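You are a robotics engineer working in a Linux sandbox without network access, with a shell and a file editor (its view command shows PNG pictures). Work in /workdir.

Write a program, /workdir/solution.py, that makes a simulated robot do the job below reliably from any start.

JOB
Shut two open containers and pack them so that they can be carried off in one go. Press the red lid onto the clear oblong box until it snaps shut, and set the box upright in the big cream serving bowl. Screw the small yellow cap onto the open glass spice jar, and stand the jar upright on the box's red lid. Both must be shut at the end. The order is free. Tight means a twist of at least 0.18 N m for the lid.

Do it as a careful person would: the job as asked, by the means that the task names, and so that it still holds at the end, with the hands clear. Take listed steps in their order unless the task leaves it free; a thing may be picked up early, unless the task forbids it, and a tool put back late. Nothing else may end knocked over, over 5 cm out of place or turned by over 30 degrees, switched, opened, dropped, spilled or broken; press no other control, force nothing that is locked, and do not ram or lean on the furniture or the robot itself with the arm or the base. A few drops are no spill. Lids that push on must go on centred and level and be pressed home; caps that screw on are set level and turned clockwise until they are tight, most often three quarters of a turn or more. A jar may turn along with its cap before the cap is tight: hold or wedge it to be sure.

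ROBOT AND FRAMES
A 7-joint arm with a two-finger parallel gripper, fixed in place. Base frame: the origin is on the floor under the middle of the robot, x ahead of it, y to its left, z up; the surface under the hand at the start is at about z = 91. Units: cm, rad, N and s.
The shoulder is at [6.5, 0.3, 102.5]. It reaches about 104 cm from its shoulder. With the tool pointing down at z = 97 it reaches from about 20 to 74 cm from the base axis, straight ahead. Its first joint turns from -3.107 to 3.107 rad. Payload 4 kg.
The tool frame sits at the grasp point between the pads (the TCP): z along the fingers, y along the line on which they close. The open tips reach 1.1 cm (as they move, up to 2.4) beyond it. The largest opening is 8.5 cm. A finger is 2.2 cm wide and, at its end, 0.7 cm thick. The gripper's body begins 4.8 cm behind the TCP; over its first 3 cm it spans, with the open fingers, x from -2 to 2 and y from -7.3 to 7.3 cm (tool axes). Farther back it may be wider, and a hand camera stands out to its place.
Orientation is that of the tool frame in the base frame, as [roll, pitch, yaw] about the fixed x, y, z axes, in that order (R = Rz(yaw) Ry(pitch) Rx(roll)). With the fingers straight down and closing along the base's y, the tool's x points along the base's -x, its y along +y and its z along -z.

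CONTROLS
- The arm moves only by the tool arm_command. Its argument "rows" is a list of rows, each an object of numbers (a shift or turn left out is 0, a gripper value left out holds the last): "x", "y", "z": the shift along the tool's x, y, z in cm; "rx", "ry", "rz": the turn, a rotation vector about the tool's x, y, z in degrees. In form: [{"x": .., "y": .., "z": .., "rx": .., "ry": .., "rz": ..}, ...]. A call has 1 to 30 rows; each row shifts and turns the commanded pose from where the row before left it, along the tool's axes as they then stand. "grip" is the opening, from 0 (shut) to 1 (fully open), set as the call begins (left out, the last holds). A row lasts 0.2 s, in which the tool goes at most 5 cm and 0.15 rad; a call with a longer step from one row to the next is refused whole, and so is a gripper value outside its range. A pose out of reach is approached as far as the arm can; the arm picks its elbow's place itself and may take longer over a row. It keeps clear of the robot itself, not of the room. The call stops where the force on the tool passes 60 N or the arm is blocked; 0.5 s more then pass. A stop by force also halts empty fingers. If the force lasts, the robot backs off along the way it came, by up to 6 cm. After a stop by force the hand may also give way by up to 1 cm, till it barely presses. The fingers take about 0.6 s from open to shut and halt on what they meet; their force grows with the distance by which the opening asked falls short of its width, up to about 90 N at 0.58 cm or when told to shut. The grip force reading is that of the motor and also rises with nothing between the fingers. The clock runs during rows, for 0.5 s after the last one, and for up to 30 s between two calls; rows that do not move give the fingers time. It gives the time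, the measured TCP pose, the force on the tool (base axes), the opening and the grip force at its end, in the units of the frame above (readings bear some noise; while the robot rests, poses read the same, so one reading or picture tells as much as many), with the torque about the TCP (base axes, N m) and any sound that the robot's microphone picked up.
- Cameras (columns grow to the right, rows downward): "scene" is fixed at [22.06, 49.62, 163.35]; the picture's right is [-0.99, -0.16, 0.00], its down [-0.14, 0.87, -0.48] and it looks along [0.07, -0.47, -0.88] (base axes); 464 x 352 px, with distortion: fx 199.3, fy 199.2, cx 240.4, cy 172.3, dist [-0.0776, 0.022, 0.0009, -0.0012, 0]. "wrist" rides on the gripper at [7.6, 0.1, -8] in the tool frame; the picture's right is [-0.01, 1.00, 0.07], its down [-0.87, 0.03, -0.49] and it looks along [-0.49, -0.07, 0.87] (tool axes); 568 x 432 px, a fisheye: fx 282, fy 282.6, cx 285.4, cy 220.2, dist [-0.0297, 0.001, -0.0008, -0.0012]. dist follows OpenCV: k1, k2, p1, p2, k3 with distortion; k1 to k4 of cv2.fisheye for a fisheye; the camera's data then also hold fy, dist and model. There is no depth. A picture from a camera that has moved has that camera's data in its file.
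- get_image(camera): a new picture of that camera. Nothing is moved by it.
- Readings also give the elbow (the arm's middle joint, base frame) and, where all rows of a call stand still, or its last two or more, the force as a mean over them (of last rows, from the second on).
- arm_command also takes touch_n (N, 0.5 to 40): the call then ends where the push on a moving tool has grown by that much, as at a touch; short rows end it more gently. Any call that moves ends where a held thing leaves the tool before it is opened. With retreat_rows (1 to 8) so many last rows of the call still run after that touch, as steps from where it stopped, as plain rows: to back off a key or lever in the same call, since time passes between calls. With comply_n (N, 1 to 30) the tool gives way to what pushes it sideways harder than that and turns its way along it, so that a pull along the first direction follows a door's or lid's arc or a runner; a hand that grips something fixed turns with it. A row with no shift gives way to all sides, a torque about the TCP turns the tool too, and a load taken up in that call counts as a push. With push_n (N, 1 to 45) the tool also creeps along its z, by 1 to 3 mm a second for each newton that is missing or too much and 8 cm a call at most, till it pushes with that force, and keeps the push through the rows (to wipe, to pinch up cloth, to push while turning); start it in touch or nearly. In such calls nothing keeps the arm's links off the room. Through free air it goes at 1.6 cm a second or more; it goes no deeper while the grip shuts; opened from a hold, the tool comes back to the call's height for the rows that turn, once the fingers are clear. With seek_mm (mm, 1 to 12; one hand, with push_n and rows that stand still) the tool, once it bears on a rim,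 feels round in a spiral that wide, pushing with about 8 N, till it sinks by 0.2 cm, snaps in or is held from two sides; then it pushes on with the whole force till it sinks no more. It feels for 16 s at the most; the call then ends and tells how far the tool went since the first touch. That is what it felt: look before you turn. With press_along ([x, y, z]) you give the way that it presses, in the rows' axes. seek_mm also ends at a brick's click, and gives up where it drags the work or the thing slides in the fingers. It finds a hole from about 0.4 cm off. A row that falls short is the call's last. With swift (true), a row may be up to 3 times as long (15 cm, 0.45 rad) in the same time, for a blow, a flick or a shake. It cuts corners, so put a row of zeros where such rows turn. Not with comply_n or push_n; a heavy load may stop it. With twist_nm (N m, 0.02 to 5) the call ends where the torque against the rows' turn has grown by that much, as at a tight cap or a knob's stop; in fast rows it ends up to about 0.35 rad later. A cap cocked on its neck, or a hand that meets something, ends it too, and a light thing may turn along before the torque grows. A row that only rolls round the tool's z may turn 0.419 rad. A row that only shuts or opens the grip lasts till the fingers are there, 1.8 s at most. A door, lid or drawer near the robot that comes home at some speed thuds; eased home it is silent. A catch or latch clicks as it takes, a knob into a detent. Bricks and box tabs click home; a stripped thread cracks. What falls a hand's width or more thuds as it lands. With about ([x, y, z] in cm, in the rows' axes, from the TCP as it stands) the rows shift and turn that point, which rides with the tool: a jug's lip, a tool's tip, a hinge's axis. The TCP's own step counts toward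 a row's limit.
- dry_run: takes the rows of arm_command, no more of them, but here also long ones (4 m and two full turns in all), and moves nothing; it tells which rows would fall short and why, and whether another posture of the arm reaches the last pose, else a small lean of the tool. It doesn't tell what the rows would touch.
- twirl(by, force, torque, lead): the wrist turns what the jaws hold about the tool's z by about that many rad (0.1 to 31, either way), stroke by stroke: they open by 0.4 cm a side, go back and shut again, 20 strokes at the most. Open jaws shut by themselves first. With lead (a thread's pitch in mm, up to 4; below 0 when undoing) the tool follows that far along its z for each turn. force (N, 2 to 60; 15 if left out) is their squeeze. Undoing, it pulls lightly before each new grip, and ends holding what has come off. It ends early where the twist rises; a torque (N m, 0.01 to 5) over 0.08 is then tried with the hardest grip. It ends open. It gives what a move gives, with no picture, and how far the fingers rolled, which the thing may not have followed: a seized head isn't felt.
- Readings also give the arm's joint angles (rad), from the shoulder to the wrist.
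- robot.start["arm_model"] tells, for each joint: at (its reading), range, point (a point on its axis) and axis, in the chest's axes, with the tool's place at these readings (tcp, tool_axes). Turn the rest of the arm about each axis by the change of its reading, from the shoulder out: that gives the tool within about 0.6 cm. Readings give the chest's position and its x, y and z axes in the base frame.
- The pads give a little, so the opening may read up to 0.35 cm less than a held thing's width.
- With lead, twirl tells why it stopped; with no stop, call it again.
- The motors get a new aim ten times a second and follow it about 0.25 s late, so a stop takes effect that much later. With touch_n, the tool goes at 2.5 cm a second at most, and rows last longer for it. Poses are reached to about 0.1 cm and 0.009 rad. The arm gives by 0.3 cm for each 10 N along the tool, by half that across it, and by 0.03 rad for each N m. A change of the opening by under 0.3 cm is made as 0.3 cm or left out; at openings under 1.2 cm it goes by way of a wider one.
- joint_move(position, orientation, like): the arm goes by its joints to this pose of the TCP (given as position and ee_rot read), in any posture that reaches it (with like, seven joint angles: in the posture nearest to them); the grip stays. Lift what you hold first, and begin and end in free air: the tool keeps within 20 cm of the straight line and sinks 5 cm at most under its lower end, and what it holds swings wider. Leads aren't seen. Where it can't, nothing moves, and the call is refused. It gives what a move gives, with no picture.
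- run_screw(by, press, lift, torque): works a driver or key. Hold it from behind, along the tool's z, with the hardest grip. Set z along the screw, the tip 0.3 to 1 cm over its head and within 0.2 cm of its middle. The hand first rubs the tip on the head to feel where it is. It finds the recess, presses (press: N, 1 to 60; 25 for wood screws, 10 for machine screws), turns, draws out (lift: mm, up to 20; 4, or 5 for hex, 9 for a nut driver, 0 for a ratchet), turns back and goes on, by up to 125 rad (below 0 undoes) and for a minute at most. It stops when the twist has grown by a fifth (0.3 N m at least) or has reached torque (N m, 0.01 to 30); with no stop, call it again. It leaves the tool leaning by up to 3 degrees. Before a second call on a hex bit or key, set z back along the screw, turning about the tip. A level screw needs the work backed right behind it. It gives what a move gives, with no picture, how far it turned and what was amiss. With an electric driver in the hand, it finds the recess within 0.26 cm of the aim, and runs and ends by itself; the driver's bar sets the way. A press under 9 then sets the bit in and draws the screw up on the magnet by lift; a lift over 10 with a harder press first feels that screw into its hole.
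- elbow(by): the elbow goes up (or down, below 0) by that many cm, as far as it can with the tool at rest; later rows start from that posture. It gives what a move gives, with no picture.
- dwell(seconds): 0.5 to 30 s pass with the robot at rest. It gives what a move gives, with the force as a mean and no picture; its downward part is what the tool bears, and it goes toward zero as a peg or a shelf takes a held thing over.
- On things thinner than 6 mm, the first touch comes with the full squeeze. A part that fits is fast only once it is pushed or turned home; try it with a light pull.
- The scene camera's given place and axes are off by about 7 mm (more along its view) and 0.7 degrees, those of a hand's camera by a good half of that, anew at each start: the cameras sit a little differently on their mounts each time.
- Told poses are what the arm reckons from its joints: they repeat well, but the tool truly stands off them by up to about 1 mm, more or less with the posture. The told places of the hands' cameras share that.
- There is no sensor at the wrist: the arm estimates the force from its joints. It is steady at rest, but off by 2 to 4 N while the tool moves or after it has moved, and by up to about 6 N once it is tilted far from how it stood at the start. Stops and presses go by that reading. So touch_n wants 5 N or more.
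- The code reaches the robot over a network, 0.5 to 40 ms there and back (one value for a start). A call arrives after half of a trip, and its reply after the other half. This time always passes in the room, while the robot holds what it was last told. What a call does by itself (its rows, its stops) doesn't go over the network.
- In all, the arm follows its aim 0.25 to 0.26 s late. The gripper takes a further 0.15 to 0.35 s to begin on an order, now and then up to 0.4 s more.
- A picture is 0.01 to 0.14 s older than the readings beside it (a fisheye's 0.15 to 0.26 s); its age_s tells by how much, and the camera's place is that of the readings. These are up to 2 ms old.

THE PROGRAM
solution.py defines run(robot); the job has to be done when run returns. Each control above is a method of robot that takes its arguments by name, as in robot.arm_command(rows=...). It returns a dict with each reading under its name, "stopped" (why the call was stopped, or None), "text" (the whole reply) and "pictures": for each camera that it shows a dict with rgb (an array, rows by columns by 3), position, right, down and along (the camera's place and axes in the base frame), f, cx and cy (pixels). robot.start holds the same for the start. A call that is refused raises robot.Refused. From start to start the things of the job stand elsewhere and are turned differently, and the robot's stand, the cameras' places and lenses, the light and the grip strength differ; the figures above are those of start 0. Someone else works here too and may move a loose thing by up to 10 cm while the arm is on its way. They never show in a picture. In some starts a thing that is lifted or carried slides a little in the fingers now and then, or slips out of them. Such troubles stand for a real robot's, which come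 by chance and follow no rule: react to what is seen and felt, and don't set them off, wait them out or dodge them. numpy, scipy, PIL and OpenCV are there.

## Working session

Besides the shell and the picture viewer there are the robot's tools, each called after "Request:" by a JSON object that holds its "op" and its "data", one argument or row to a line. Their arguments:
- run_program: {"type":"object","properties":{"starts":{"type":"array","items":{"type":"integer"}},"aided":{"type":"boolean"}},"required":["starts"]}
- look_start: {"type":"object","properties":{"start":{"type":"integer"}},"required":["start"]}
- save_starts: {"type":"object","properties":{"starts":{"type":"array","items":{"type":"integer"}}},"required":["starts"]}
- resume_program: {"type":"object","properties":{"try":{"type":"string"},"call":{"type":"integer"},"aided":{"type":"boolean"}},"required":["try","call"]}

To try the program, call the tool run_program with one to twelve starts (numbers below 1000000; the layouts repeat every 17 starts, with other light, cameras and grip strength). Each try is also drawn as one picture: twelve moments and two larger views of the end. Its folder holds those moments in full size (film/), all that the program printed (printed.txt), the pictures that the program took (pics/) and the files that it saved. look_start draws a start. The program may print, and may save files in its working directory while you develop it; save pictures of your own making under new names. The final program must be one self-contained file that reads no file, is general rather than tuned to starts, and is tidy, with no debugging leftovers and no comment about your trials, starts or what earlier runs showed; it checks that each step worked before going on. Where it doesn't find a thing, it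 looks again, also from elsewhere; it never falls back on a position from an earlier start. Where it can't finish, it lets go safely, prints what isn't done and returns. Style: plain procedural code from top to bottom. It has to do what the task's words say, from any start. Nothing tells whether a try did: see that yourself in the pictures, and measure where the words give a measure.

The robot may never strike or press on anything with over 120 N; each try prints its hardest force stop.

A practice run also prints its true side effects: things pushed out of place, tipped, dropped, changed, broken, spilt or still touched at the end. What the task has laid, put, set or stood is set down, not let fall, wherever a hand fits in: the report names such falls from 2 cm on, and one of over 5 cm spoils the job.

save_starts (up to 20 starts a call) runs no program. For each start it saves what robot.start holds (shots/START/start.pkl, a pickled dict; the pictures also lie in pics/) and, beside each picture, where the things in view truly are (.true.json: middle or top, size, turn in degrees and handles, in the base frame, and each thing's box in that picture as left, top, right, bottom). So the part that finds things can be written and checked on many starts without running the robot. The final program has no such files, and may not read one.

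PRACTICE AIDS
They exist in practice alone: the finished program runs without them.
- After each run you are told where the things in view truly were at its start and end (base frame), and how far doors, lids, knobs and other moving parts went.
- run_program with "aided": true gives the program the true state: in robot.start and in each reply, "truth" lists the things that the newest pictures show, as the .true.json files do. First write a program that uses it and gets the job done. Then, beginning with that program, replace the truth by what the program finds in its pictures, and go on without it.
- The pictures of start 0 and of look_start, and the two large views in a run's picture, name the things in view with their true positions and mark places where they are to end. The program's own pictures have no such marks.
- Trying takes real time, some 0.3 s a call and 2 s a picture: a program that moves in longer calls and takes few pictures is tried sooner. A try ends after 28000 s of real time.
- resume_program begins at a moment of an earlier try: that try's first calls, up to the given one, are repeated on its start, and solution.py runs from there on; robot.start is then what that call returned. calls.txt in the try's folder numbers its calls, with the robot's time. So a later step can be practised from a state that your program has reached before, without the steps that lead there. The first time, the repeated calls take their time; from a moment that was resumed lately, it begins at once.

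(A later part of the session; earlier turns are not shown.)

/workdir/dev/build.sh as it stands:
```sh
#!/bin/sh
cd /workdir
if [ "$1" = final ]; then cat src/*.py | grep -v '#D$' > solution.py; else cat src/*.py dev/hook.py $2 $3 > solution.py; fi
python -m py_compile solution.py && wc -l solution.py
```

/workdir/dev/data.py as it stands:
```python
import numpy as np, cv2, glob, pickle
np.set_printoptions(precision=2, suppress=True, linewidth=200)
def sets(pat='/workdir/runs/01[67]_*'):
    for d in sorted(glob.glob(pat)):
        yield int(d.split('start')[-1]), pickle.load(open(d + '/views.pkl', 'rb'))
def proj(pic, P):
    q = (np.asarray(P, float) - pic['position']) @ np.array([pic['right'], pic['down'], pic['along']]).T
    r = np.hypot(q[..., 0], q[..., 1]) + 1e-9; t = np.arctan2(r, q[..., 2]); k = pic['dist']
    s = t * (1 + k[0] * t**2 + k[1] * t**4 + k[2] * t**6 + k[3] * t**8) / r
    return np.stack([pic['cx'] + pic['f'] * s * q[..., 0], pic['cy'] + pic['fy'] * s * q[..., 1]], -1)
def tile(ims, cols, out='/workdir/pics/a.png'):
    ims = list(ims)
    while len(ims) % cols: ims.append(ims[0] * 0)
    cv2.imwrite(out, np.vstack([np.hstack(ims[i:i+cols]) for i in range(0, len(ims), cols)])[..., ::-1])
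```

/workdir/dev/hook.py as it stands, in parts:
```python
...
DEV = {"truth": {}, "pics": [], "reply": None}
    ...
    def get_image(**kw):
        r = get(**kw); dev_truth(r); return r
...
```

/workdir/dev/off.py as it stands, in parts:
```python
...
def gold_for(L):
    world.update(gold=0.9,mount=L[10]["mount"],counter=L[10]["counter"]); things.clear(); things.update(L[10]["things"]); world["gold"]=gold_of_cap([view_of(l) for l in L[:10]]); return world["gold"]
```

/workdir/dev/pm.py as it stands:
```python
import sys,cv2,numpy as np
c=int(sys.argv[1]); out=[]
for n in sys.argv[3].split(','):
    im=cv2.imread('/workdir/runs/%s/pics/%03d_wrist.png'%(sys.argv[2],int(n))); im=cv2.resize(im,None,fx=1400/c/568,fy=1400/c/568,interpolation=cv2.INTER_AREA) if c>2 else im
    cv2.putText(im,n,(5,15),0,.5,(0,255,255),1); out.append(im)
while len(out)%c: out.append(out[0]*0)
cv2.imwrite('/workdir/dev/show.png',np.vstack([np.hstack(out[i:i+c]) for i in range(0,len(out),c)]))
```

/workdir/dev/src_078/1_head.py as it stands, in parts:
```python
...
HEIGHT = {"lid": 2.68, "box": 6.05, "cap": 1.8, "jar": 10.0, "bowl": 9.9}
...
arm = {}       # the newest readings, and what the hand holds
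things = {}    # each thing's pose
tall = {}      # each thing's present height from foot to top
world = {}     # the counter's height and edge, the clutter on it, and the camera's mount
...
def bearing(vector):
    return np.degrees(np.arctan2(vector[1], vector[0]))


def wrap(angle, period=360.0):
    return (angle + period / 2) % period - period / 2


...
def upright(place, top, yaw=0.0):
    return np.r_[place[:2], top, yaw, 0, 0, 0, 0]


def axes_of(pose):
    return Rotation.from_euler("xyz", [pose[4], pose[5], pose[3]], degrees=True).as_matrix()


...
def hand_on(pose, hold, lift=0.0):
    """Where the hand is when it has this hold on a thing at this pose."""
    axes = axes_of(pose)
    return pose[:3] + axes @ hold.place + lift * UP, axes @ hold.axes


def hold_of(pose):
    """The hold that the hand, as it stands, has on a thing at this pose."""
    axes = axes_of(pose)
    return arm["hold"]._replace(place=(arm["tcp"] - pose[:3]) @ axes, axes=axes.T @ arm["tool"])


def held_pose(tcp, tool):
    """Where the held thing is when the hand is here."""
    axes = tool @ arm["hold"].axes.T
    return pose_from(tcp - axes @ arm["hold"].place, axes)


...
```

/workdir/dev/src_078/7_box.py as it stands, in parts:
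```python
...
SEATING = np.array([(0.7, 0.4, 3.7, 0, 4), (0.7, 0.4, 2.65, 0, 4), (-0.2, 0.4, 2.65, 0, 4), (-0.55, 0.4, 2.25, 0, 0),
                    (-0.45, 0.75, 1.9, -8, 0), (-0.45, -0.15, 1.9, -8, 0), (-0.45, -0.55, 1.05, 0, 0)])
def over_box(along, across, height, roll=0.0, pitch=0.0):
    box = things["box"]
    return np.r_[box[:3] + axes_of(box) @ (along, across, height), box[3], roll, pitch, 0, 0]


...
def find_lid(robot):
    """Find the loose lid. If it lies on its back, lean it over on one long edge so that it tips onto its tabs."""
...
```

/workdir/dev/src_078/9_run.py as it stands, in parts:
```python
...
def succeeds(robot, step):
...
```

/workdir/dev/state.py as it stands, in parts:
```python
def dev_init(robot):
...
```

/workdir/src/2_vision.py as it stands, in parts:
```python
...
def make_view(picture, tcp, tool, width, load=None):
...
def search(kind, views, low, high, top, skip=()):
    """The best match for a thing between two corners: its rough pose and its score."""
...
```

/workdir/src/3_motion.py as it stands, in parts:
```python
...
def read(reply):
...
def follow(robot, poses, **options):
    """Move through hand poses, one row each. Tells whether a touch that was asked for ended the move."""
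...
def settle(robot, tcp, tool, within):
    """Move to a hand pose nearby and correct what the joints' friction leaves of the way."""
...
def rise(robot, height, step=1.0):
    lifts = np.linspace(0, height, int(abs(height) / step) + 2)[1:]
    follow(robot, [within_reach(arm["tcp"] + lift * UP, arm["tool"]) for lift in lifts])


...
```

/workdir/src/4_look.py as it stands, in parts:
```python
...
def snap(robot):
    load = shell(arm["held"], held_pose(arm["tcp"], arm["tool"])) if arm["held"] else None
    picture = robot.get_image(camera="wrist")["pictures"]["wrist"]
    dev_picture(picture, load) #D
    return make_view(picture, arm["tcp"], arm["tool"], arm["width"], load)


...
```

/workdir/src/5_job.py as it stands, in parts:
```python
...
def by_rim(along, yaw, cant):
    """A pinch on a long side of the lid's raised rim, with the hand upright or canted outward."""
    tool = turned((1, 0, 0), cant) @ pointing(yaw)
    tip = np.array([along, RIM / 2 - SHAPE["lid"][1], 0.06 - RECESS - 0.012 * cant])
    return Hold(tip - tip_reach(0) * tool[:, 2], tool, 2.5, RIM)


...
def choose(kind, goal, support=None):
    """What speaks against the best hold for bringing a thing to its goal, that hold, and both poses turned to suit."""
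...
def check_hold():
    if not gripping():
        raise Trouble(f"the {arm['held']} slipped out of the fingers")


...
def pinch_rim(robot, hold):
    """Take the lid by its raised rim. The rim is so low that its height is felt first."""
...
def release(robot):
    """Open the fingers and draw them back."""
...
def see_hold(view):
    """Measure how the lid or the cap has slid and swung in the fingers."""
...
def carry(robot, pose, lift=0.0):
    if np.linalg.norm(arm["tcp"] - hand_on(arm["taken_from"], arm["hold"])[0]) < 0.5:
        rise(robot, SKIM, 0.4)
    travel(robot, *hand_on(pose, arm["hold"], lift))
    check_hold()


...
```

```bash
cd /workdir && awk '$2>=975 && $2<=1070' runs/078_start204/calls.txt | cut -c1-130; cat dev/x13.py; grep -n -A22 "def dev_fit" dev/hook.py | head -30; grep -n -E "choose lid|stage|in hand|expected|refine.*box|SLID|MOVED|twist" runs/079_start204/log.txt | cut -c1-190
```

```text
404 976.9 s arm_command
405 976.9 s get_image
406 983.0 s arm_command
407 983.0 s get_image
408 991.1 s arm_command
409 991.1 s get_image
410 997.0 s arm_command
411 997.0 s get_image
412 999.6 s arm_command
413 1004.6 s arm_command
414 1004.6 s get_image
415 1005.8 s arm_command
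416 1012.0 s arm_command
417 1012.9 s arm_command
418 1014.0 s arm_command
419 1016.4 s arm_command
420 1017.5 s arm_command
421 1018.8 s arm_command
422 1020.0 s arm_command
423 1029.0 s arm_command
424 1033.0 s arm_command
425 1033.0 s get_image
426 1035.6 s arm_command
427 1042.2 s arm_command
428 1043.3 s arm_command
429 1044.2 s arm_command
430 1045.8 s arm_command
431 1048.6 s arm_command
432 1048.6 s get_image
433 1049.8 s arm_command
434 1053.3 s arm_command
435 1054.5 s arm_command
436 1056.0 s dwell
437 1057.2 s arm_command
438 1059.7 s arm_command
439 1061.6 s arm_command
440 1064.8 s joint_move
441 1068.8 s arm_command
442 1068.8 s get_image

def dev_run(robot):
    T, out = dev_init(robot)
    for _ in range(4):
        if succeeds(robot, shut_box): break
        let_go(robot); unwind(robot)
    out(T["lid"]["centre"], T["lid"]["tilt"], things["lid"], world["snapped"])
56:def dev_fit(stage):
57-    T = DEV["truth"]
58-    if "lid" in T and "box" in T:
59-        print("   stage", stage, (np.array(T["lid"]["centre"]) - [*T["box"]["centre"][:2], T["box"]["foot_top_z"][1] - 0.84]) @ axes_of(things["box"]), wrap(T["lid"]["yaw"] - T["box"]["yaw"], 180), T["lid"]["tilt"], "box", T["box"]["centre"], T["box"]["tilt"], arm["width"])
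60-
61-def dev_state(tag):
62-    r = DEV["reply"]
63-    near = [(k, t["centre"], t["yaw"], t["tilt"]) for k, t in DEV["truth"].items() if k in SHAPE and apart(np.array(t["centre"]), arm["tcp"]) < 9]
64-    print(" ", tag, "t", r["t"], arm["tcp"] - [0, 0, world["counter"]], "F", r["wrist_force"], "Mz", r["moment"][2], "w", r["width"], "q7 %.0f" % arm["roll"], arm["tool"][2, :2], *near, (r["stopped"] or "")[:45])
65-
66-def dev_end():
67-    sys.stdout = DEV["out"]; text = DEV["log"].getvalue(); open("log.txt", "w").write(text)
68-    np.save("joints.npy", np.array(DEV["q"], float))
69-    pickle.dump(DEV["pics"], open("views.pkl", "wb"))
70-    print("\n".join([__import__("re").sub(r"'(name|size|foot_top_z)': ('[^']*'|\[[^]]*\]),? ?|; the commanded.*", "", l)[:190] for l in text.split("\n") if any(k in l for k in ("TROUBLE", "CHECK t", "CHECK l", "Done", "Not done"))][:25]))
71-    print("end t", DEV["reply"]["t"], "pictures", len(DEV["pics"]), "cpu %.0f" % time.process_time())
72-
73-dev_run = run
74-def run(robot):
75-    dev_start(robot)
76-    try: dev_run(robot)
77-    except SystemExit: print("TROUBLE gave up (dev)")
78-    finally: dev_end()
9: #14 refine share 0.88 box [70.84  6.09 97.38] err [0.   0.06 0.38 0.4 ] [0.   0.   0.08 0.03] tilt 0
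29: #25 refine share 0.98 box [70.83  6.02 97.06] err [-0.07  0.09  0.06 -0.03] [0.   0.   0.1  0.06] tilt 0
41: #28 in hand share 0.95 cap [ 50.6   12.78 105.02] err [ 0.1   0.28  0.32 -0.  ] [-0.04  0.1   0.    0.  ] tilt 0
42: #28    expected cap [ 50.33  12.87 104.74] err [-0.06  0.05  0.04 -0.  ] [-0.11  0.12  0.    0.  ] tilt 0
65: #35 refine share 0.90 box [70.87  6.09 97.06] err [-0.01  0.03  0.06  0.48] [0.   0.   0.09 0.03] tilt 0
67: #36 refine share 0.75 box [70.91  6.14 97.06] err [-0.04  0.01  0.06 -1.29] [ 0.    0.   -0.08  0.15] tilt 0
72: #38 refine share 0.89 box [62.91 -0.36 97.06] err [-0.1  -0.05 -0.04  0.38] [0.   0.   0.09 0.11] tilt 0
76: #40 refine share 1.00 box [62.98 -0.3  97.06] err [-0.02  0.   -0.04  0.27] [0.   0.   0.1  0.14] tilt 0
78:twist 0.5 no stop 
79:  twisted t 441.9 [62.15  4.28 10.5 ] F [-6.2, 0.9, 37.5] Mz 0.21 w 3.93 q7 69 [-0.31  0.18] ('box', [63.0, -0.2, 94.3], 5.0, 4) ('jar', [63.0, 0.8, 96.6], -114.0, 39) ('cap', [62.4, 3.6,
81:CHECK twist 0.38 no stop 
82:  twisted t 456.4 [62.28  4.13 10.23] F [-5.6, 0.5, 33.8] Mz 0.25 w 3.93 q7 68 [-0.31  0.19] ('box', [62.4, 0.1, 94.0], -14.0, 0) ('jar', [63.2, 0.7, 96.3], -115.0, 39) ('cap', [62.5, 3.5
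92: #44 refine share 0.92 box [61.77  0.03 97.06] err [ 0.01  0.08 -0.04  0.3 ] [0.   0.   0.05 0.11] tilt 0
96: #46 refine share 0.93 box [61.78  0.26 97.06] err [ 0.08 -0.15 -0.04 -0.11] [ 0.    0.    0.07 -0.16] tilt 0
98:twist 0.5 stopped in row 10: the torque grew 
99:  twisted t 550.7 [60.69 -4.28 10.43] F [-1.2, 1.9, 0.8] Mz 0.04 w 3.84 q7 -78 [-0.33 -0.1 ] ('box', [62.0, -0.1, 94.2], -18.0, 4) ('jar', [62.0, -1.1, 96.5], 54.0, 40) ('cap', [61.0, -3.
114: #52 refine share 0.93 box [61.86 -0.25 97.06] err [-0.01  0.16 -0.04 -0.14] [0.   0.   0.05 0.11] tilt 0
115:   choose lid [0.5, 12.8, 0.2, 10.6, 1.0, 11.9, 1.0, 11.5, 1.3, 18.6, 0.7, 11.0]
119: #54 refine share 1.00 box [61.83 -0.47 97.06] err [-0.05  0.37 -0.04 -0.06] [0.   0.   0.1  0.23] tilt 0
120: #54 in hand share 1.00 lid [ 60.51  -4.76 101.58] err [-0.12  0.02 -0.52 -0.37] [7.73 0.1  0.   0.  ] tilt 8
121: #54    expected lid [ 60.37  -4.54 101.33] err [ 0.08 -0.15 -0.77 -0.16] [7.88 0.29 0.   0.  ] tilt 8
122:   SLID lid [-0.07  0.55  0.74] tilt 5 t 668.4 w 0.69
127:   SLID lid [-0.    0.41  0.  ] tilt 5 t 669.9 w 0.81
134:   choose lid [7.6, 14.7, 3.9, 14.3, 8.1, 15.7, 4.9, 15.4, 8.3, 14.7, 4.3, 14.6]
138: #58 refine share 1.00 box [62.06 -0.39 97.06] err [ 0.04  0.01 -0.04 -0.03] [ 0.    0.    0.12 -0.06] tilt 0
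139: #58 in hand share 1.00 lid [ 60.55  -4.76 101.69] err [-0.13 -0.08 -0.41 -0.34] [ 7.87 -0.18  0.    0.  ] tilt 8
140: #58    expected lid [ 60.49  -4.61 101.43] err [-0.03 -0.21 -0.67 -0.22] [7.71 0.   0.   0.  ] tilt 8
141:   stage False [0.   0.   0.84] 0.0 2 box [62.2, 0.2, 94.3] 3 1.2
154:   choose lid [1.6, 18.4, 1.7, 12.2, 2.2, 19.8, 2.7, 13.9, 2.6, 19.3, 2.2, 13.2]
159: #65 in hand share 0.96 lid [ 57.72 -26.96 103.19] err [ 0.22 -0.16  0.19 -0.02] [0.93 1.13 0.   0.  ] tilt 0
160: #65    expected lid [ 57.5  -26.8  103.04] err [ 0.   -0.    0.04 -0.17] [-0.02  0.    0.    0.  ] tilt 0
176:   SLID cap [-0.27  0.02  0.13] tilt 2 t 854.1 w 4.17
```

```bash
cd /workdir && cat > solution.py <<'EOF'
def run(robot):
    r = robot.get_image(camera="scene")
    print(robot.start["position"], robot.start["ee_rot"], robot.start["wrist_force"], robot.start.get("stopped"))
    for t in r["truth"]:
        if t["name"] in ("lid", "food box", "serving bowl", "pepper mill") and "centre" in t: print(t["name"], t["centre"], t["yaw"], t["tilt"])
EOF
```

```text
(no output)
```

Request:
{"op": "resume_program", "data": {
  "try": "078_start204",
  "call": 426,
  "aided": true
}}

```text
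start 204: the program ran to its end; ended at 1036 s after 1 calls; force stops 0; side effects: food box/cap is still touched; picture: runs/080_start204/film.png
truly, at the start (base frame, cm): food box middle [70.9, 6.1, 94.0], turned -81.0 degrees; serving bowl top [57.6, -26.8, 91.8], turned 74.0 degrees; cumin jar middle [50.4, 13.0, 96.0], turned -9.0 degrees; lid middle [49.5, 41.2, 92.8], turned -108.0 degrees; pepper mill head middle [64.9, 25.2, 105.3], turned to 0.0 degrees (shut 0.0, open 360.0); lid middle [47.0, -0.4, 91.9], turned -37.0 degrees; pepper mill middle [64.9, 25.2, 96.9], turned -47.0 degrees; salt shaker middle [68.6, 18.7, 95.4], turned -56.0 degrees
truly, at the end (base frame, cm): food box middle [60.3, 0.1, 94.0], turned -179.0 degrees; serving bowl top [57.2, -29.6, 91.8], turned 69.0 degrees; cumin jar middle [48.9, 14.8, 96.0], turned -164.0 degrees; lid middle [59.5, 0.3, 100.0], turned -179.0 degrees; lid middle [48.9, 14.8, 100.4], turned -117.0 degrees; salt shaker middle [68.6, 18.7, 95.4], turned -56.0 degrees; pepper mill middle [65.2, 24.9, 96.9], turned -44.0 degrees; peeled avocado half middle [91.1, -5.9, 92.9]; serving bowl middle [57.2, -29.6, 96.0], turned 69.0 degrees; peeled avocado half middle [88.5, -12.9, 92.9]; potato masher middle [71.2, 41.7, 94.0], turned 104.0 degrees; peeled avocado half middle [92.6, -9.5, 95.0]; citrus press lever middle [97.3, 5.1, 104.0], turned to -0.0 degrees (shut 143.0, open 0.0); avocado chunk middle [93.0, -13.8, 93.6]; clear food tub middle [95.2, -11.7, 94.6], turned -83.0 degrees; tomato piece middle [95.6, -11.9, 95.5]
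truly, parts that move: pepper mill head turns from 0 (shut) to 360 (open) degrees: 0 at the start, 0 to 0 on the way, 0 at the end; citrus press lever turns from 143 (shut) to 0 (open) degrees: -0 at the start, -0 to -0 on the way, -0 at the end
[59.12, 4.67, 102.82] [3.128, -0.073, 0.018] [-1.4, -0.5, -0.8] None
food box [60.3, 0.1, 94.0] -179.0 0
lid [59.5, 0.3, 100.0] -179.0 4
lid [48.9, 14.8, 100.4] -117.0 0
pepper mill [65.2, 24.9, 96.9] -44.0 0
serving bowl [57.2, -29.6, 96.0] 69.0 0
```

Request:
{"op": "resume_program", "data": {
  "try": "078_start204",
  "call": 427,
  "aided": true
}}

```text
start 204: the program ran to its end; ended at 1042 s after 1 calls; force stops 0; side effects: food box/cap is still touched; picture: runs/081_start204/film.png
truly, at the start (base frame, cm): food box middle [70.9, 6.1, 94.0], turned -81.0 degrees; serving bowl top [57.6, -26.8, 91.8], turned 74.0 degrees; cumin jar middle [50.4, 13.0, 96.0], turned -9.0 degrees; lid middle [49.5, 41.2, 92.8], turned -108.0 degrees; pepper mill head middle [64.9, 25.2, 105.3], turned to 0.0 degrees (shut 0.0, open 360.0); lid middle [47.0, -0.4, 91.9], turned -37.0 degrees; pepper mill middle [64.9, 25.2, 96.9], turned -47.0 degrees; salt shaker middle [68.6, 18.7, 95.4], turned -56.0 degrees
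truly, at the end (base frame, cm): food box middle [60.5, -0.9, 94.0], turned -179.0 degrees; serving bowl top [57.2, -29.6, 91.8], turned 69.0 degrees; cumin jar middle [48.9, 14.8, 96.0], turned -164.0 degrees; lid middle [60.5, -0.8, 97.7], turned -179.0 degrees; lid middle [48.9, 14.8, 100.4], turned -117.0 degrees; salt shaker middle [68.6, 18.7, 95.4], turned -56.0 degrees; pepper mill middle [65.2, 24.9, 96.9], turned -44.0 degrees; peeled avocado half middle [91.1, -5.9, 92.9]; peeled avocado half middle [88.5, -12.9, 92.9]; serving bowl middle [57.2, -29.6, 96.0], turned 69.0 degrees; peeled avocado half middle [92.6, -9.5, 95.0]; potato masher middle [71.2, 41.7, 94.0], turned 104.0 degrees; citrus press lever middle [97.3, 5.1, 104.0], turned to -0.0 degrees (shut 143.0, open 0.0); avocado chunk middle [93.0, -13.8, 93.6]; clear food tub middle [95.2, -11.7, 94.6], turned -83.0 degrees; peeled avocado half middle [97.5, -5.2, 92.8]
truly, parts that move: pepper mill head turns from 0 (shut) to 360 (open) degrees: 0 at the start, 0 to 0 on the way, 0 at the end; citrus press lever turns from 143 (shut) to 0 (open) degrees: -0 at the start, -0 to -0 on the way, -0 at the end
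[60.42, 3.64, 100.42] [3.123, -0.01, 0.012] [-0.4, 1.5, 3.2] None
food box [60.5, -0.9, 94.0] -179.0 0
lid [60.5, -0.8, 97.7] -179.0 3
lid [48.9, 14.8, 100.4] -117.0 0
pepper mill [65.2, 24.9, 96.9] -44.0 0
serving bowl [57.2, -29.6, 96.0] 69.0 0
```

```bash
cd /workdir && dev/build.sh final; awk '$2>=420 && $2<=665 {printf "%s:%s%s ", $1, $2, ($4=="arm_command"?"":"-" $4)}' runs/078_start204/calls.txt; ls runs/078_start204/pics | grep wrist.png | tail -60 | head -16 | tr '\n' ' '; grep -c "lies askew\|does not go onto the box" runs/05[6-9]*/log.txt runs/06[0-2]*/log.txt runs/07*/log.txt | grep -v ":0"; grep -h "  stage" runs/06[0-2]*/log.txt runs/07*/log.txt | wc -l
```

```text
1569 solution.py
185:420.8 186:424.9 187:424.9-get_image 188:431.3 189:431.3-get_image 190:434.4 191:434.4-get_image 192:441.0 193:441.0-get_image 194:449.2 195:453.8 196:453.8-get_image 197:456.2 198:456.9 199:458.3 200:460.4 201:461.5 202:465.9 203:466.6 204:468.6 205:469.9 206:471.2 207:473.4 208:473.5-get_image 209:479.4 210:479.4-get_image 211:482.4 212:486.7 213:486.8-get_image 214:489.0 215:489.7 216:491.5 217:492.7 218:493.8 219:494.9 220:500.3 221:500.3-get_image 222:503.6 223:504.7 224:508.0 225:509.4 226:511.9 227:518.8 228:519.8 229:520.5 230:522.6 231:525.2 232:526.2 233:527.0 234:528.3 235:531.6 236:533.6 237:538.1 238:538.9 239:542.9 240:544.0 241:545.4 242:549.8 243:549.8-get_image 244:555.7 245:555.8-get_image 246:562.4 247:565.9 248:567.0 249:572.9 250:574.0 251:578.2 252:578.3-get_image 253:584.4 254:584.4-get_image 255:592.9 256:592.9-get_image 257:598.8 258:598.9-get_image 259:601.1 260:606.5 261:606.5-get_image 262:607.7 263:614.3 264:616.1 265:617.0 266:618.2 267:620.5 268:621.6 269:622.4 270:623.1 271:623.9 272:624.6 273:625.3 274:626.1 275:626.8 276:627.5 277:628.3 278:629.0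 279:629.7 280:630.5 281:631.2 282:632.0 283:632.7 284:633.4 285:634.1 286:635.5 287:636.6 288:645.8 289:648.3 290:649.8-dwell 291:651.0 292:653.7 293:655.3 294:657.7-joint_move 295:661.9 296:662.0-get_image 214_wrist.png 216_wrist.png 224_wrist.png 227_wrist.png 229_wrist.png 231_wrist.png 234_wrist.png 247_wrist.png 249_wrist.png 253_wrist.png 261_wrist.png 285_wrist.png 287_wrist.png 295_wrist.png 297_wrist.png 299_wrist.png runs/056_start22/log.txt:1
runs/058_start33/log.txt:1
66
```

```bash
cd /workdir && cat > dev/t19.py <<'EOF'
"""python dev/t19.py AIDEDRUN FINALRUN kind n1 n2: fit kind in the final run's pictures"""
exec(open('/workdir/dev/off.py').read())
import json
L=pickle.load(open('/workdir/runs/%s/views.pkl'%sys.argv[1],'rb')); tall.update(HEIGHT); gold_for(L); l=L[30]
world.update(mount=l['mount'],counter=l['counter']); things.update(l['things'])
A=np.array([l['pic'][k] for k in('right','down','along')]); M=A@l['R']; e=(np.array(l['pic']['position'])-l['p'])@l['R']
k=sys.argv[3]
for f in sorted(glob.glob('/workdir/runs/%s/pics/*_wrist.png'%sys.argv[2])):
    n=int(f.split('/')[-1][:3])
    if not int(sys.argv[4])<=n<=int(sys.argv[5]): continue
    p=json.load(open(f[:-4]+'.json')); p['rgb']=cv2.imread(f)[...,::-1].copy()
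    R=np.array([p[x] for x in('right','down','along')]).T@M; tcp=np.array(p['position'])-R@e
    v=make_view(p,tcp,R,4); q,s=search(k,[v],things[k][:2]-8,things[k][:2]+8,things[k][2])
    print(n,'tcp',tcp,'x',R[:,0],'z',R[:,2],q[:2],round(s,2))
EOF
python dev/t19.py 079_start204 078_start204 bowl 190 310
```

```text
190 tcp [ 48.14  16.3  113.49] x [ 0.59 -0.8  -0.  ] z [-0. -0. -1.] [ 49.33 -34.74] 0.01
192 tcp [ 50.24   9.1  113.49] x [0.07 1.   0.  ] z [ 0.  0. -1.] [ 57.33 -23.94] 0.13
200 tcp [ 66.21   9.03 113.48] x [ 0.42 -0.91  0.05] z [ 0.15  0.01 -0.99] [ 55.73 -21.14] 0.08
203 tcp [ 66.87   2.31 113.51] x [0.25 0.97 0.06] z [ 0.16  0.01 -0.99] [ 49.73 -24.74] 0.12
206 tcp [ 66.86   5.35 100.38] x [ 0.17 -0.99  0.  ] z [-0. -0. -1.] [ 49.33 -34.74] 0.01
214 tcp [ 48.24  16.5  113.43] x [ 0.59 -0.8  -0.  ] z [-0.01  0.   -1.  ] [ 49.33 -34.74] 0.01
216 tcp [ 50.47   9.32 113.51] x [ 0.07  1.   -0.  ] z [ 0. -0. -1.] [ 58.93 -21.94] 0.13
224 tcp [ 66.26   8.89 113.46] x [ 0.42 -0.91  0.06] z [ 0.16  0.01 -0.99] [ 54.93 -21.14] 0.08
227 tcp [ 66.94   2.29 113.42] x [0.26 0.96 0.06] z [ 0.15  0.02 -0.99] [ 49.33 -24.34] 0.12
229 tcp [ 70.96   3.21 113.55] x [0.33 0.94 0.13] z [ 0.31  0.03 -0.95] [ 53.73 -19.14] 0.11
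231 tcp [ 70.29   9.22 113.37] x [ 0.5  -0.86  0.13] z [ 0.3   0.03 -0.95] [ 60.93 -21.54] 0.02
234 tcp [ 78.91  -0.89 100.46] x [0.95 0.15 0.26] z [ 0.26  0.04 -0.97] [ 49.33 -34.74] 0.01
247 tcp [ 59.76   3.3  113.46] x [ 0.33 -0.94 -0.  ] z [ 0.  0. -1.] [ 59.73 -23.54] 0.09
249 tcp [ 59.83  -3.38 113.46] x [ 0.35  0.94 -0.  ] z [-0. -0. -1.] [ 57.33 -27.14] 0.26
253 tcp [ 48.4   13.05 104.67] x [0.86 0.14 0.5 ] z [ 0.49  0.08 -0.87] [ 54.53 -18.74] 0.09
261 tcp [ 61.06  -0.84 109.24] x [-0.14  0.86  0.49] z [-0.08  0.49 -0.87] [ 59.73 -23.94] 0.05
285 tcp [ 48.92  11.06 113.46] x [0.02 1.   0.  ] z [ 0.  0. -1.] [ 58.93 -21.14] 0.11
287 tcp [ 46.51  18.04 113.43] x [ 0.63 -0.78 -0.  ] z [-0. -0. -1.] [ 49.33 -34.74] 0.01
295 tcp [ 49.95  37.4  113.32] x [-0.4   0.92  0.01] z [ 0.04  0.03 -1.  ] [ 49.33 -34.74] 0.01
297 tcp [ 45.77  41.77 113.52] x [ 0.9  -0.44  0.02] z [ 0.04  0.03 -1.  ] [ 49.33 -34.74] 0.01
299 tcp [ 59.62   3.38 113.33] x [ 0.33 -0.94 -0.  ] z [-0.  0. -1.] [ 59.73 -23.54] 0.09
302 tcp [ 59.69  -3.42 113.42] x [ 0.35  0.94 -0.  ] z [ 0. -0. -1.] [ 62.93 -23.54] 0.15
305 tcp [49.48 41.27 98.59] x [ 0.32  0.95 -0.  ] z [-0. -0. -1.] [ 49.33 -34.74] 0.01
```

```bash
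cd /workdir && awk '$2>=660 && $2<=800 {printf "%s:%s%s ", $1, $2, ($4=="arm_command"?"":"-" $4)}' runs/078_start204/calls.txt; python dev/pm.py 5 078_start204 249,302,305,341,344,346,348,365,369,371,375,385,387,408,436
```

```text
295:661.9 296:662.0-get_image 297:667.9 298:667.9-get_image 299:673.6 300:673.7-get_image 301:679.1 302:679.2-get_image 303:686.7 304:689.7 305:693.6 306:694.3 307:695.5 308:696.7 309:698.0 310:699.2 311:708.0 312:712.1 313:712.9 314:717.4 315:718.6 316:720.7 317:723.1 318:723.2-get_image 319:729.3 320:729.3-get_image 321:738.1 322:738.2-get_image 323:744.1 324:744.1-get_image 325:746.8 326:752.3 327:752.3-get_image 328:753.3 329:759.9 330:763.5 331:765.0-dwell 332:766.2 333:768.7 334:771.5 335:773.9-joint_move 336:778.0 337:778.0-get_image 338:784.1 339:784.1-get_image 340:791.3 341:797.9 342:799.6 
```

View /workdir/dev/show.png

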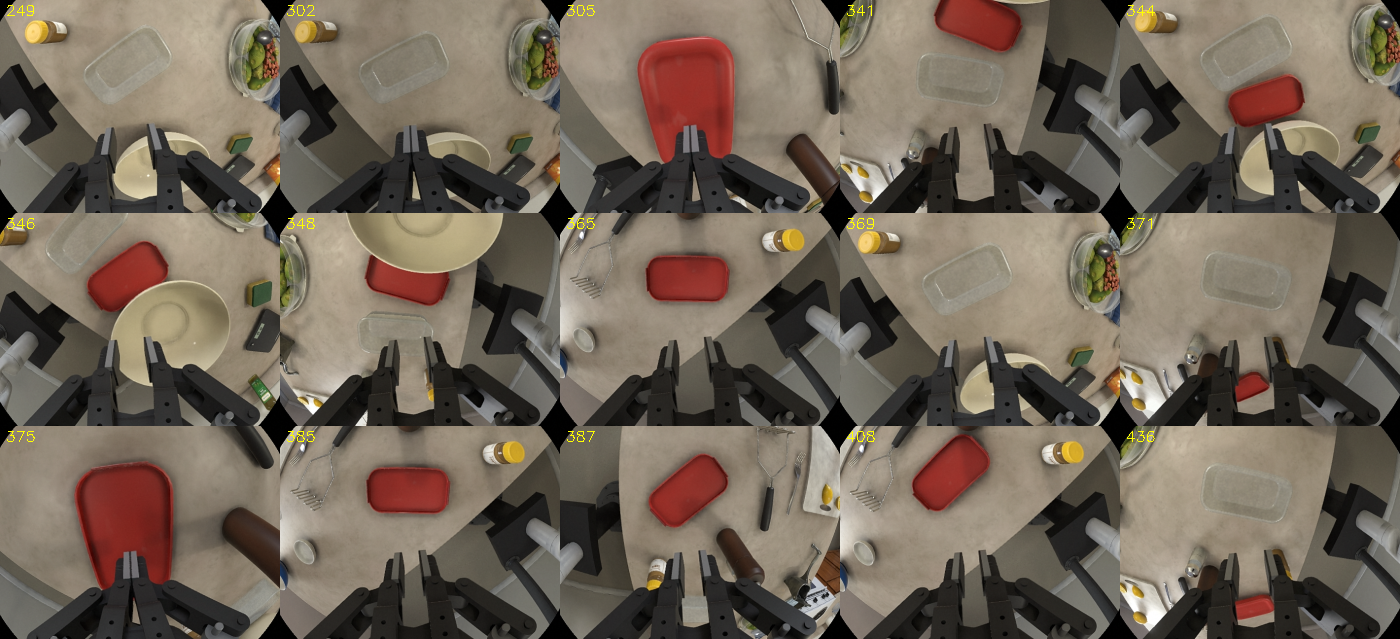

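```bash
cd /workdir && python dev/resume.py 079_start204 52 >/dev/null; sed -n 1,55p dev/hook.py | cut -c1-200; cat > dev/x15.py <<'EOF'

def dev_run(robot):
    T, out = dev_init(robot)
    hold = by_rim(0, 180, 0); side = -1
    stages = SEATING * (1, side, 1, side, 1)
    things["box"] = upright(np.array([60.3, 0.1]), world["counter"] + HEIGHT["box"], 180 + bearing(arm["tool"][:, 0]))
    things["box"][:2] += (arm["tcp"] - hand_on(over_box(*stages[0]), hold)[0])[:2]
    arm.update(held="lid", hold=hold, taken_from=things["lid"]); arm["hold"] = hold_of(over_box(*stages[0]))
    out("box est", things["box"], arm["hold"].place - hold.place, Rotation.from_matrix(arm["hold"].axes @ hold.axes.T).as_rotvec(degrees=True))
    for a, b in zip(stages, stages[1:]):
        for part in np.array_split(np.linspace(a, b, 6)[1:], 2):
            c = follow(robot, [hand_on(over_box(*s), arm["hold"]) for s in part], touch_n=12)
            snap(robot)
            out(part[-1], c, "est", held_pose(arm["tcp"], arm["tool"])[:6], "lid", T["lid"]["centre"], T["lid"]["yaw"], T["lid"]["tilt"], "box", T["box"]["centre"], T["box"]["yaw"], T["box"]["tilt"], DEV["reply"]["wrist_force"])
EOF
dev/build.sh dev dev/state.py dev/x15.py
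```

```text
import pickle, time, sys, io
np.set_printoptions(precision=2, suppress=True, linewidth=220)
DEV = {"truth": {}, "pics": [], "reply": None}
DEV_NAMES = {"food box": "box", "cumin jar": "jar", "serving bowl": "bowl"}

def dev_truth(reply):
    for t in reply.get("truth") or []:
        if "centre" not in t or "size" not in t: continue
        n = t["name"]
        if n == "lid": n = "lid" if max(t["size"]) > 8 else "cap"
        n = DEV_NAMES.get(n, n)
        old = DEV["truth"].get(n)
        if old and (n in SHAPE or n in ("salt shaker", "pepper mill")) and apart(np.array(old["centre"]), np.array(t["centre"])) > 1.6 and arm.get("held") not in (n, {"box": "lid", "jar": "cap"}.get(n
            print("   MOVED", n, old["centre"], old["yaw"], "->", t["centre"], t["yaw"], t["tilt"], "t", DEV["reply"]["t"], "tcp", arm["tcp"])
        if n == arm.get("held"):
            off = (np.array(t["centre"]) - arm["tcp"]) @ arm["tool"]
            if DEV.get("off") is not None and np.linalg.norm(off - DEV["off"]) > 0.22: print("   SLID", n, off - DEV["off"], "tilt", t["tilt"], "t", DEV["reply"]["t"], "w", arm["width"])
            DEV["off"] = off
        if not arm.get("held"): DEV["off"] = None
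        DEV["truth"][n] = t

def dev_reply(reply):
    DEV["reply"] = reply
    DEV.setdefault("q", []).append([reply["t"], *reply["joint angles"], *reply["position"], bool(arm.get("held"))])
    dev_truth(reply)
    e = dev_extra(reply)
    if any("touch" not in x and "asked" not in x for x in e): print("   !! t", reply["t"], e)

def dev_extra(r):
    return [l[:200] for l in r['text'].split('\n') if l.split(':')[0] not in ('t','position','ee_rot','wrist_force','moment','width','grasp_force','joint angles','elbow','chest position','chest axes',

def dev_start(robot):
    DEV["out"] = sys.stdout; sys.stdout = DEV["log"] = io.StringIO()
    get = robot.get_image
    def get_image(**kw):
        r = get(**kw); dev_truth(r); return r
    robot.get_image = get_image

def dev_picture(picture, load):
    DEV["pics"].append(dict(pic=picture, p=arm["tcp"], R=arm["tool"], w=arm["width"], load=load, truth=dict(DEV["truth"]),
                            things={k: v.copy() for k, v in things.items()}, tall=dict(tall), held=arm["held"], hold=tuple(arm.get("hold") or ()),
                            mount=world["mount"].copy(), counter=world["counter"], t=DEV["reply"]["t"],
                            stack=[f.name for f in __import__("traceback").extract_stack()][-6:-2]))

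def dev_unmoved(kind):
    t = DEV["truth"].get(kind)
    return t is not None and apart(np.array(t["centre"]), things[kind]) < 0.7

def dev_pose(tag, kind, pose):
    t = DEV["truth"].get(kind)
    if t is None: print(" #%d" % len(DEV["pics"]), tag, kind, pose); return
    print(" #%d" % len(DEV["pics"]), tag, kind, pose[:3], "err", np.r_[(pose[:3] - [*t["centre"][:2], t["foot_top_z"][1]]) @ turned(UP, pose[3]), wrap(pose[3] - t["yaw"], 180) * (kind in ("lid", "box"

1700 solution.py
```

Request:
{"op": "resume_program", "data": {
  "try": "078_start204",
  "call": 426,
  "aided": true
}}

```text
start 204: the program ran to its end; ended at 1049 s after 24 calls; force stops 0; side effects: food box/cap is still touched; picture: runs/082_start204/film.png
truly, at the start (base frame, cm): food box middle [70.9, 6.1, 94.0], turned -81.0 degrees; serving bowl top [57.6, -26.8, 91.8], turned 74.0 degrees; cumin jar middle [50.4, 13.0, 96.0], turned -9.0 degrees; lid middle [49.5, 41.2, 92.8], turned -108.0 degrees; pepper mill head middle [64.9, 25.2, 105.3], turned to 0.0 degrees (shut 0.0, open 360.0); lid middle [47.0, -0.4, 91.9], turned -37.0 degrees; pepper mill middle [64.9, 25.2, 96.9], turned -47.0 degrees; salt shaker middle [68.6, 18.7, 95.4], turned -56.0 degrees
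truly, at the end (base frame, cm): food box middle [60.5, -0.6, 94.0], turned -179.0 degrees; serving bowl top [57.2, -29.6, 91.8], turned 69.0 degrees; cumin jar middle [48.9, 14.8, 96.0], turned -164.0 degrees; lid middle [60.5, -0.6, 97.4], turned -179.0 degrees; lid middle [48.9, 14.8, 100.4], turned -117.0 degrees; salt shaker middle [68.6, 18.7, 95.4], turned -56.0 degrees; pepper mill middle [65.2, 24.9, 96.9], turned -44.0 degrees; peeled avocado half middle [91.1, -5.9, 92.9]; peeled avocado half middle [88.5, -12.9, 92.9]; serving bowl middle [57.2, -29.6, 96.0], turned 69.0 degrees; peeled avocado half middle [92.6, -9.5, 95.0]; potato masher middle [71.2, 41.7, 94.0], turned 104.0 degrees; citrus press lever middle [97.3, 5.1, 104.0], turned to -0.0 degrees (shut 143.0, open 0.0); avocado chunk middle [93.0, -13.8, 93.6]; clear food tub middle [95.2, -11.7, 94.6], turned -83.0 degrees; peeled avocado half middle [97.5, -5.2, 92.8]
truly, parts that move: pepper mill head turns from 0 (shut) to 360 (open) degrees: 0 at the start, 0 to 0 on the way, 0 at the end; citrus press lever turns from 143 (shut) to 0 (open) degrees: -0 at the start, -0 to -0 on the way, -0 at the end
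box est [ 60.05   0.03  97.06 181.03   0.     0.     0.     0.  ] [-0.    0.    0.03] [ 0.78  0.18 -0.  ]
[ 0.7  -0.4   3.07  0.    4.  ] False est [  59.3     0.36  100.09 -179.03    0.      3.94] lid [59.4, 0.3, 99.3] -179.0 4 box [60.3, 0.1, 94.0] -179.0 0 [0.5, 1.2, -0.2]
[ 0.7  -0.4   2.65 -0.    4.  ] False est [  59.35    0.35   99.72 -178.97    0.      4.  ] lid [59.5, 0.3, 99.0] -179.0 4 box [60.3, 0.1, 94.0] -179.0 0 [-0.9, 0.6, 0.6]
[ 0.16 -0.4   2.65  0.    4.  ] False est [  59.9     0.48   99.78 -178.97    0.      4.  ] lid [60.0, 0.4, 99.0] -179.0 4 box [60.3, 0.1, 94.0] -179.0 0 [-1.3, -0.2, -1.0]
[-0.2  -0.4   2.65 -0.    4.  ] False est [  60.23    0.42   99.68 -178.97    0.06    3.94] lid [60.4, 0.3, 98.9] -179.0 4 box [60.4, 0.1, 94.0] -179.0 0 [-2.6, 0.4, -0.5]
[-0.41 -0.4   2.41  0.    1.6 ] False est [  60.46    0.39   99.43 -179.08   -0.06    2.05] lid [60.5, 0.3, 98.7] -179.0 2 box [60.6, 0.1, 94.0] -179.0 0 [-0.9, 0.4, -0.4]
[-0.55 -0.4   2.25 -0.    0.  ] False est [  60.58    0.48   99.31 -179.08   -0.29   -0.3 ] lid [60.7, 0.4, 98.5] -179.0 0 box [60.6, 0.1, 94.0] -179.0 0 [-1.0, 0.8, -0.7]
[-0.49 -0.61  2.04  4.8   0.  ] False est [  60.5     0.6    99.08 -178.81    4.93    0.22] lid [60.6, 0.5, 98.3] -179.0 6 box [60.6, 0.1, 94.0] -179.0 0 [-0.1, -0.1, -0.4]
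[-0.45 -0.75  1.9   8.    0.  ] False est [  60.5     0.81   98.92 -178.94    8.02   -0.18] lid [60.6, 0.6, 98.2] -179.0 9 box [60.6, 0.1, 94.0] -179.0 0 [-0.6, -1.8, -0.2]
[-0.45 -0.21  1.9   8.    0.  ] False est [  60.53    0.22   99.01 -178.94    7.91   -0.07] lid [60.6, 0.0, 98.2] -179.0 9 box [60.6, -0.1, 94.0] -179.0 0 [-1.2, 1.1, -0.5]
[-0.45  0.15  1.9   8.    0.  ] False est [  60.5    -0.12   98.97 -178.94    7.91   -0.07] lid [60.6, -0.3, 98.2] -179.0 9 box [60.6, -0.4, 94.0] -179.0 0 [-1.1, 1.4, -0.7]
[-0.45  0.39  1.39  3.2   0.  ] False est [  60.47   -0.32   98.46 -179.38    3.38    0.22] lid [60.5, -0.5, 97.7] -179.0 4 box [60.6, -0.5, 94.0] -179.0 0 [0.1, 0.8, -1.1]
[-0.45  0.55  1.05 -0.    0.  ] False est [  60.48   -0.52   98.19 -178.68    0.11   -0.01] lid [60.5, -0.6, 97.4] -179.0 1 box [60.5, -0.6, 94.0] -179.0 0 [-0.5, -0.2, 0.4]

end t 1049.1 pictures 12 cpu 1
```

```bash
cd /workdir && cat > dev/x16.py <<'EOF'

def dev_run(robot):
    T, out = dev_init(robot)
    hold = by_rim(0, 180, 0); side = -1
    stages = SEATING * (1, side, 1, side, 1)
    things["box"] = upright(np.array([60.3, 0.1]), world["counter"] + HEIGHT["box"], 180 + bearing(arm["tool"][:, 0]))
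    things["box"][:2] += (arm["tcp"] - hand_on(over_box(*stages[0]), hold)[0])[:2]
    arm.update(held="lid", hold=hold, taken_from=things["lid"]); arm["hold"] = hold_of(over_box(*stages[0]))
    rng = np.random.default_rng(0); res = {}
    V = {"A": (-0.55, 5), "B": (-0.85, 5), "C": (-0.85, 10), "D": (-1.15, 8)}
    try:
        for rep in range(7):
            for name, (last, n) in V.items():
                for side in (-1, 1):
                    S = SEATING.copy(); S[-1, 1] = last
                    stages = S * (1, side, 1, side, 1)
                    if rep or name != "A" or side > 0:
                        things["box"] = upright(np.array(T["box"]["centre"]) + np.r_[rng.normal(0, .1, 2), 0], world["counter"] + HEIGHT["box"], T["box"]["yaw"])
                    settle(robot, *hand_on(over_box(*stages[0]), arm["hold"]), 0.08)
                    path = np.vstack([np.linspace(a, b, k + 1)[1:] for a, b, k in zip(stages, stages[1:], (5, 5, 5, 5, 5, n))])
                    c = follow(robot, [hand_on(over_box(*s), arm["hold"]) for s in path], touch_n=12)
                    snap(robot)
                    res.setdefault((name, side), []).append("%.1f/%d%s" % (T["lid"]["centre"][2] - T["box"]["centre"][2] - 2.2, T["lid"]["tilt"], "!" * c))
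                    rise(robot, 2.7, 0.5); check_hold()
    except Trouble as t: out(t)
    for k in res: out(k, *res[k])
    out(T["box"]["centre"], T["box"]["yaw"])
EOF
dev/build.sh dev dev/state.py dev/x16.py
```

```text
1713 solution.py
```

Request:
{"op": "resume_program", "data": {
  "try": "078_start204",
  "call": 426,
  "aided": true
}}

```text
start 204: the program ran to its end; ended at 1060 s after 10 calls; force stops 0; side effects: the hand isn't clear of food box; picture: runs/083_start204/film.png
truly, at the start (base frame, cm): food box middle [70.9, 6.1, 94.0], turned -81.0 degrees; serving bowl top [57.6, -26.8, 91.8], turned 74.0 degrees; cumin jar middle [50.4, 13.0, 96.0], turned -9.0 degrees; lid middle [49.5, 41.2, 92.8], turned -108.0 degrees; pepper mill head middle [64.9, 25.2, 105.3], turned to 0.0 degrees (shut 0.0, open 360.0); lid middle [47.0, -0.4, 91.9], turned -37.0 degrees; pepper mill middle [64.9, 25.2, 96.9], turned -47.0 degrees; salt shaker middle [68.6, 18.7, 95.4], turned -56.0 degrees
truly, at the end (base frame, cm): food box middle [61.7, -0.9, 94.0], turned -179.0 degrees; serving bowl top [57.2, -29.6, 91.8], turned 69.0 degrees; cumin jar middle [48.9, 14.8, 96.0], turned -164.0 degrees; lid middle [61.7, -1.0, 97.0], turned -179.0 degrees; lid middle [48.9, 14.8, 100.4], turned -117.0 degrees; salt shaker middle [68.6, 18.7, 95.4], turned -56.0 degrees; pepper mill middle [65.2, 24.9, 96.9], turned -44.0 degrees; peeled avocado half middle [91.1, -5.9, 92.9]; peeled avocado half middle [88.5, -12.9, 92.9]; serving bowl middle [57.2, -29.6, 96.0], turned 69.0 degrees; peeled avocado half middle [92.6, -9.5, 95.0]; citrus press lever middle [97.3, 5.1, 104.0], turned to -0.0 degrees (shut 143.0, open 0.0);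 potato masher middle [71.2, 41.7, 94.0], turned 104.0 degrees; avocado chunk middle [93.0, -13.8, 93.6]; clear food tub middle [95.2, -11.7, 94.6], turned -83.0 degrees; peeled avocado half middle [97.5, -5.2, 92.8]
truly, parts that move: pepper mill head turns from 0 (shut) to 360 (open) degrees: 0 at the start, 0 to 0 on the way, 0 at the end; citrus press lever turns from 143 (shut) to 0 (open) degrees: -0 at the start, -0 to -0 on the way, -0 at the end
stopped in row 23: the held thing left the tool; the commanded pose is now the measured one
('A', -1) 1.6/3
('A', 1) 1.6/3
[61.7, -0.9, 94.0] -179.0

end t 1060.2 pictures 2 cpu 1
```

```bash
cd /workdir && cat > dev/x16.py <<'EOF'

def dev_run(robot):
    T, out = dev_init(robot)
    hold = by_rim(0, 180, 0); side = -1
    stages = SEATING * (1, side, 1, side, 1)
    things["box"] = upright(np.array([60.3, 0.1]), world["counter"] + HEIGHT["box"], 180 + bearing(arm["tool"][:, 0]))
    things["box"][:2] += (arm["tcp"] - hand_on(over_box(*stages[0]), hold)[0])[:2]
    arm.update(held="lid", hold=hold, taken_from=things["lid"]); arm["hold"] = hold_of(over_box(*stages[0]))
    things["bowl"][:2] = 57.2, -29.6; things["cap"][:2] = 48.9, 14.8
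    rng = np.random.default_rng(0); res = {}
    V = {"A": [(-0.45, -0.55, 1.05, 0, 0)], "B": [(-0.45, -0.55, 1.47, -4, 0), (-0.45, -0.95, 1.05, 0, 0)],
         "E": [(-0.45, -0.5, 1.4, -8, 0)], "F": [(-0.45, -0.4, 1.45, -8, 0), (-0.45, -0.8, 1.05, -3, 0)]}
    first = True
    for rep in range(4):
        for name, last in V.items():
            for side in (-1, 1):
                try:
                    if not first:
                        find_lid(robot)
                        hold, things["lid"], goal = choose("lid", over_box(0, 0, 1), "box")[1:]
                        pinch_rim(robot, hold)
                        things["box"][3] = goal[3]
                        carry(robot, over_box(0, 0, 4.4)); v = snap(robot); see_hold(v)
                        things["box"] = upright(np.array(T["box"]["centre"]) + np.r_[rng.normal(0, .1, 2), 0], world["counter"] + HEIGHT["box"], goal[3] + wrap(T["box"]["yaw"] - goal[3], 180))
                    first = False
                    end = np.sign(axes_of(things["box"])[0, 0] * (things["box"][0] - 60))
                    stages = np.vstack([SEATING[:-1], last]) * (end, side, 1, side, end)
                    settle(robot, *hand_on(over_box(*stages[0]), arm["hold"]), 0.08)
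                    path = np.vstack([np.linspace(a, b, 6)[1:] for a, b in zip(stages, stages[1:])])
                    c = follow(robot, [hand_on(over_box(*s), arm["hold"]) for s in path], touch_n=12)
                    release(robot); snap(robot)
                    things["box"][:2] = T["box"]["centre"][:2]
                    res.setdefault((name, side), []).append("%.1f/%d%s(%d)" % (T["lid"]["centre"][2] - T["box"]["centre"][2] - 2.2, T["lid"]["tilt"], "!" * c, things["box"][3]))
                except Trouble as t:
                    res.setdefault((name, side), []).append(str(t)[:17].replace(" ", "_")); succeeds(robot, let_go); world["mishaps"] = []
                except SystemExit:
                    for k in res: out(k, *res[k])
                    return
    for k in res: out(k, *res[k])
EOF
dev/build.sh dev dev/state.py dev/x16.py
```

```text
1725 solution.py
```

Request:
{"op": "resume_program", "data": {
  "try": "078_start204",
  "call": 426,
  "aided": true
}}

```text
start 204: the program ran to its end; ended at 2539 s after 770 calls; force stops 1, the hardest at 60 N; side effects: the hand isn't clear of food box/cap; picture: runs/084_start204/film.png
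truly, at the start (base frame, cm): food box middle [70.9, 6.1, 94.0], turned -81.0 degrees; serving bowl top [57.6, -26.8, 91.8], turned 74.0 degrees; cumin jar middle [50.4, 13.0, 96.0], turned -9.0 degrees; lid middle [49.5, 41.2, 92.8], turned -108.0 degrees; pepper mill head middle [64.9, 25.2, 105.3], turned to 0.0 degrees (shut 0.0, open 360.0); lid middle [47.0, -0.4, 91.9], turned -37.0 degrees; pepper mill middle [64.9, 25.2, 96.9], turned -47.0 degrees; salt shaker middle [68.6, 18.7, 95.4], turned -56.0 degrees
truly, at the end (base frame, cm): food box middle [59.9, -1.7, 94.0], turned -172.0 degrees; serving bowl top [57.2, -29.6, 91.8], turned 69.0 degrees; cumin jar middle [48.9, 14.8, 96.0], turned -164.0 degrees; lid middle [59.9, -1.7, 96.9], turned -172.0 degrees; lid middle [48.9, 14.8, 100.4], turned -117.0 degrees; salt shaker middle [68.6, 18.7, 95.4], turned -56.0 degrees; pepper mill middle [65.2, 24.9, 96.9], turned -44.0 degrees; serving bowl middle [57.2, -29.6, 96.0], turned 69.0 degrees; peeled avocado half middle [91.1, -5.9, 92.9]; peeled avocado half middle [88.5, -12.9, 92.9]; peeled avocado half middle [92.6, -9.5, 95.0]; avocado chunk middle [93.0, -13.8, 93.6]; citrus press lever middle [97.3, 5.1, 104.0], turned to -0.0 degrees (shut 143.0, open 0.0); potato masher middle [71.2, 41.7, 94.0], turned 104.0 degrees; clear food tub middle [95.2, -11.7, 94.6], turned -83.0 degrees; tomato piece middle [94.9, -13.4, 95.4]
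truly, parts that move: pepper mill head turns from 0 (shut) to 360 (open) degrees: 0 at the start, 0 to 0 on the way, 0 at the end; citrus press lever turns from 143 (shut) to 0 (open) degrees: -0 at the start, -0 to -0 on the way, -0 at the end
('A', -1) 0.8/0(181) 1.4/9(-178) 0.7/0(-178) 0.7/0(-176)
('A', 1) stopped_in_row_29 0.8/0(2) 0.7/0(-178) 0.7/0(-176)
('B', -1) 0.8/0(-179) 0.7/0(-178) 0.7/0(-178) 0.7/0(-176)
('B', 1) stopped_in_row_17 0.7/0(-178) 0.7/0(-177) 0.7/0(-175)
('E', -1) the_lid_slipped_o 0.7/0(-178) 0.7/0(-177) 0.7/0(-175)
('E', 1) the_lid_slipped_o 0.7/0(-178) 0.7/0(-177) 0.7/0(-175)
('F', -1) the_lid_slipped_o 0.7/0(-178) 0.7/0(-177) 0.7/0(-174)
('F', 1) 0.8/0(-178) 0.7/0(-178) 0.7/0(-177) 0.7/0(-174)
CHECK tilted lid [60.2  -3.11 98.63] 12 {'centre': [60.1, -2.9, 97.7], 'yaw': -178.0, 'tilt': 12, }
CHECK tilted lid [59.89 -3.51 98.55] 12 {'centre': [59.9, -3.3, 97.7], 'yaw': 178.0, 'tilt': 12, }
CHECK tilted lid [59.9  -4.1  98.44] 13 {'centre': [59.9, -3.9, 97.6], 'yaw': 178.0, 'tilt': 13, }
CHECK tilted lid [60.02 -4.72 98.27] 13 {'centre': [60.0, -4.5, 97.4], 'yaw': 179.0, 'tilt': 13, }
CHECK tilted lid [59.93 -1.79 98.58] 8 {'centre': [59.9, -1.9, 97.6], 'yaw': -178.0, 'tilt': 9, }
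end t 2538.8 pictures 148 cpu 163
```

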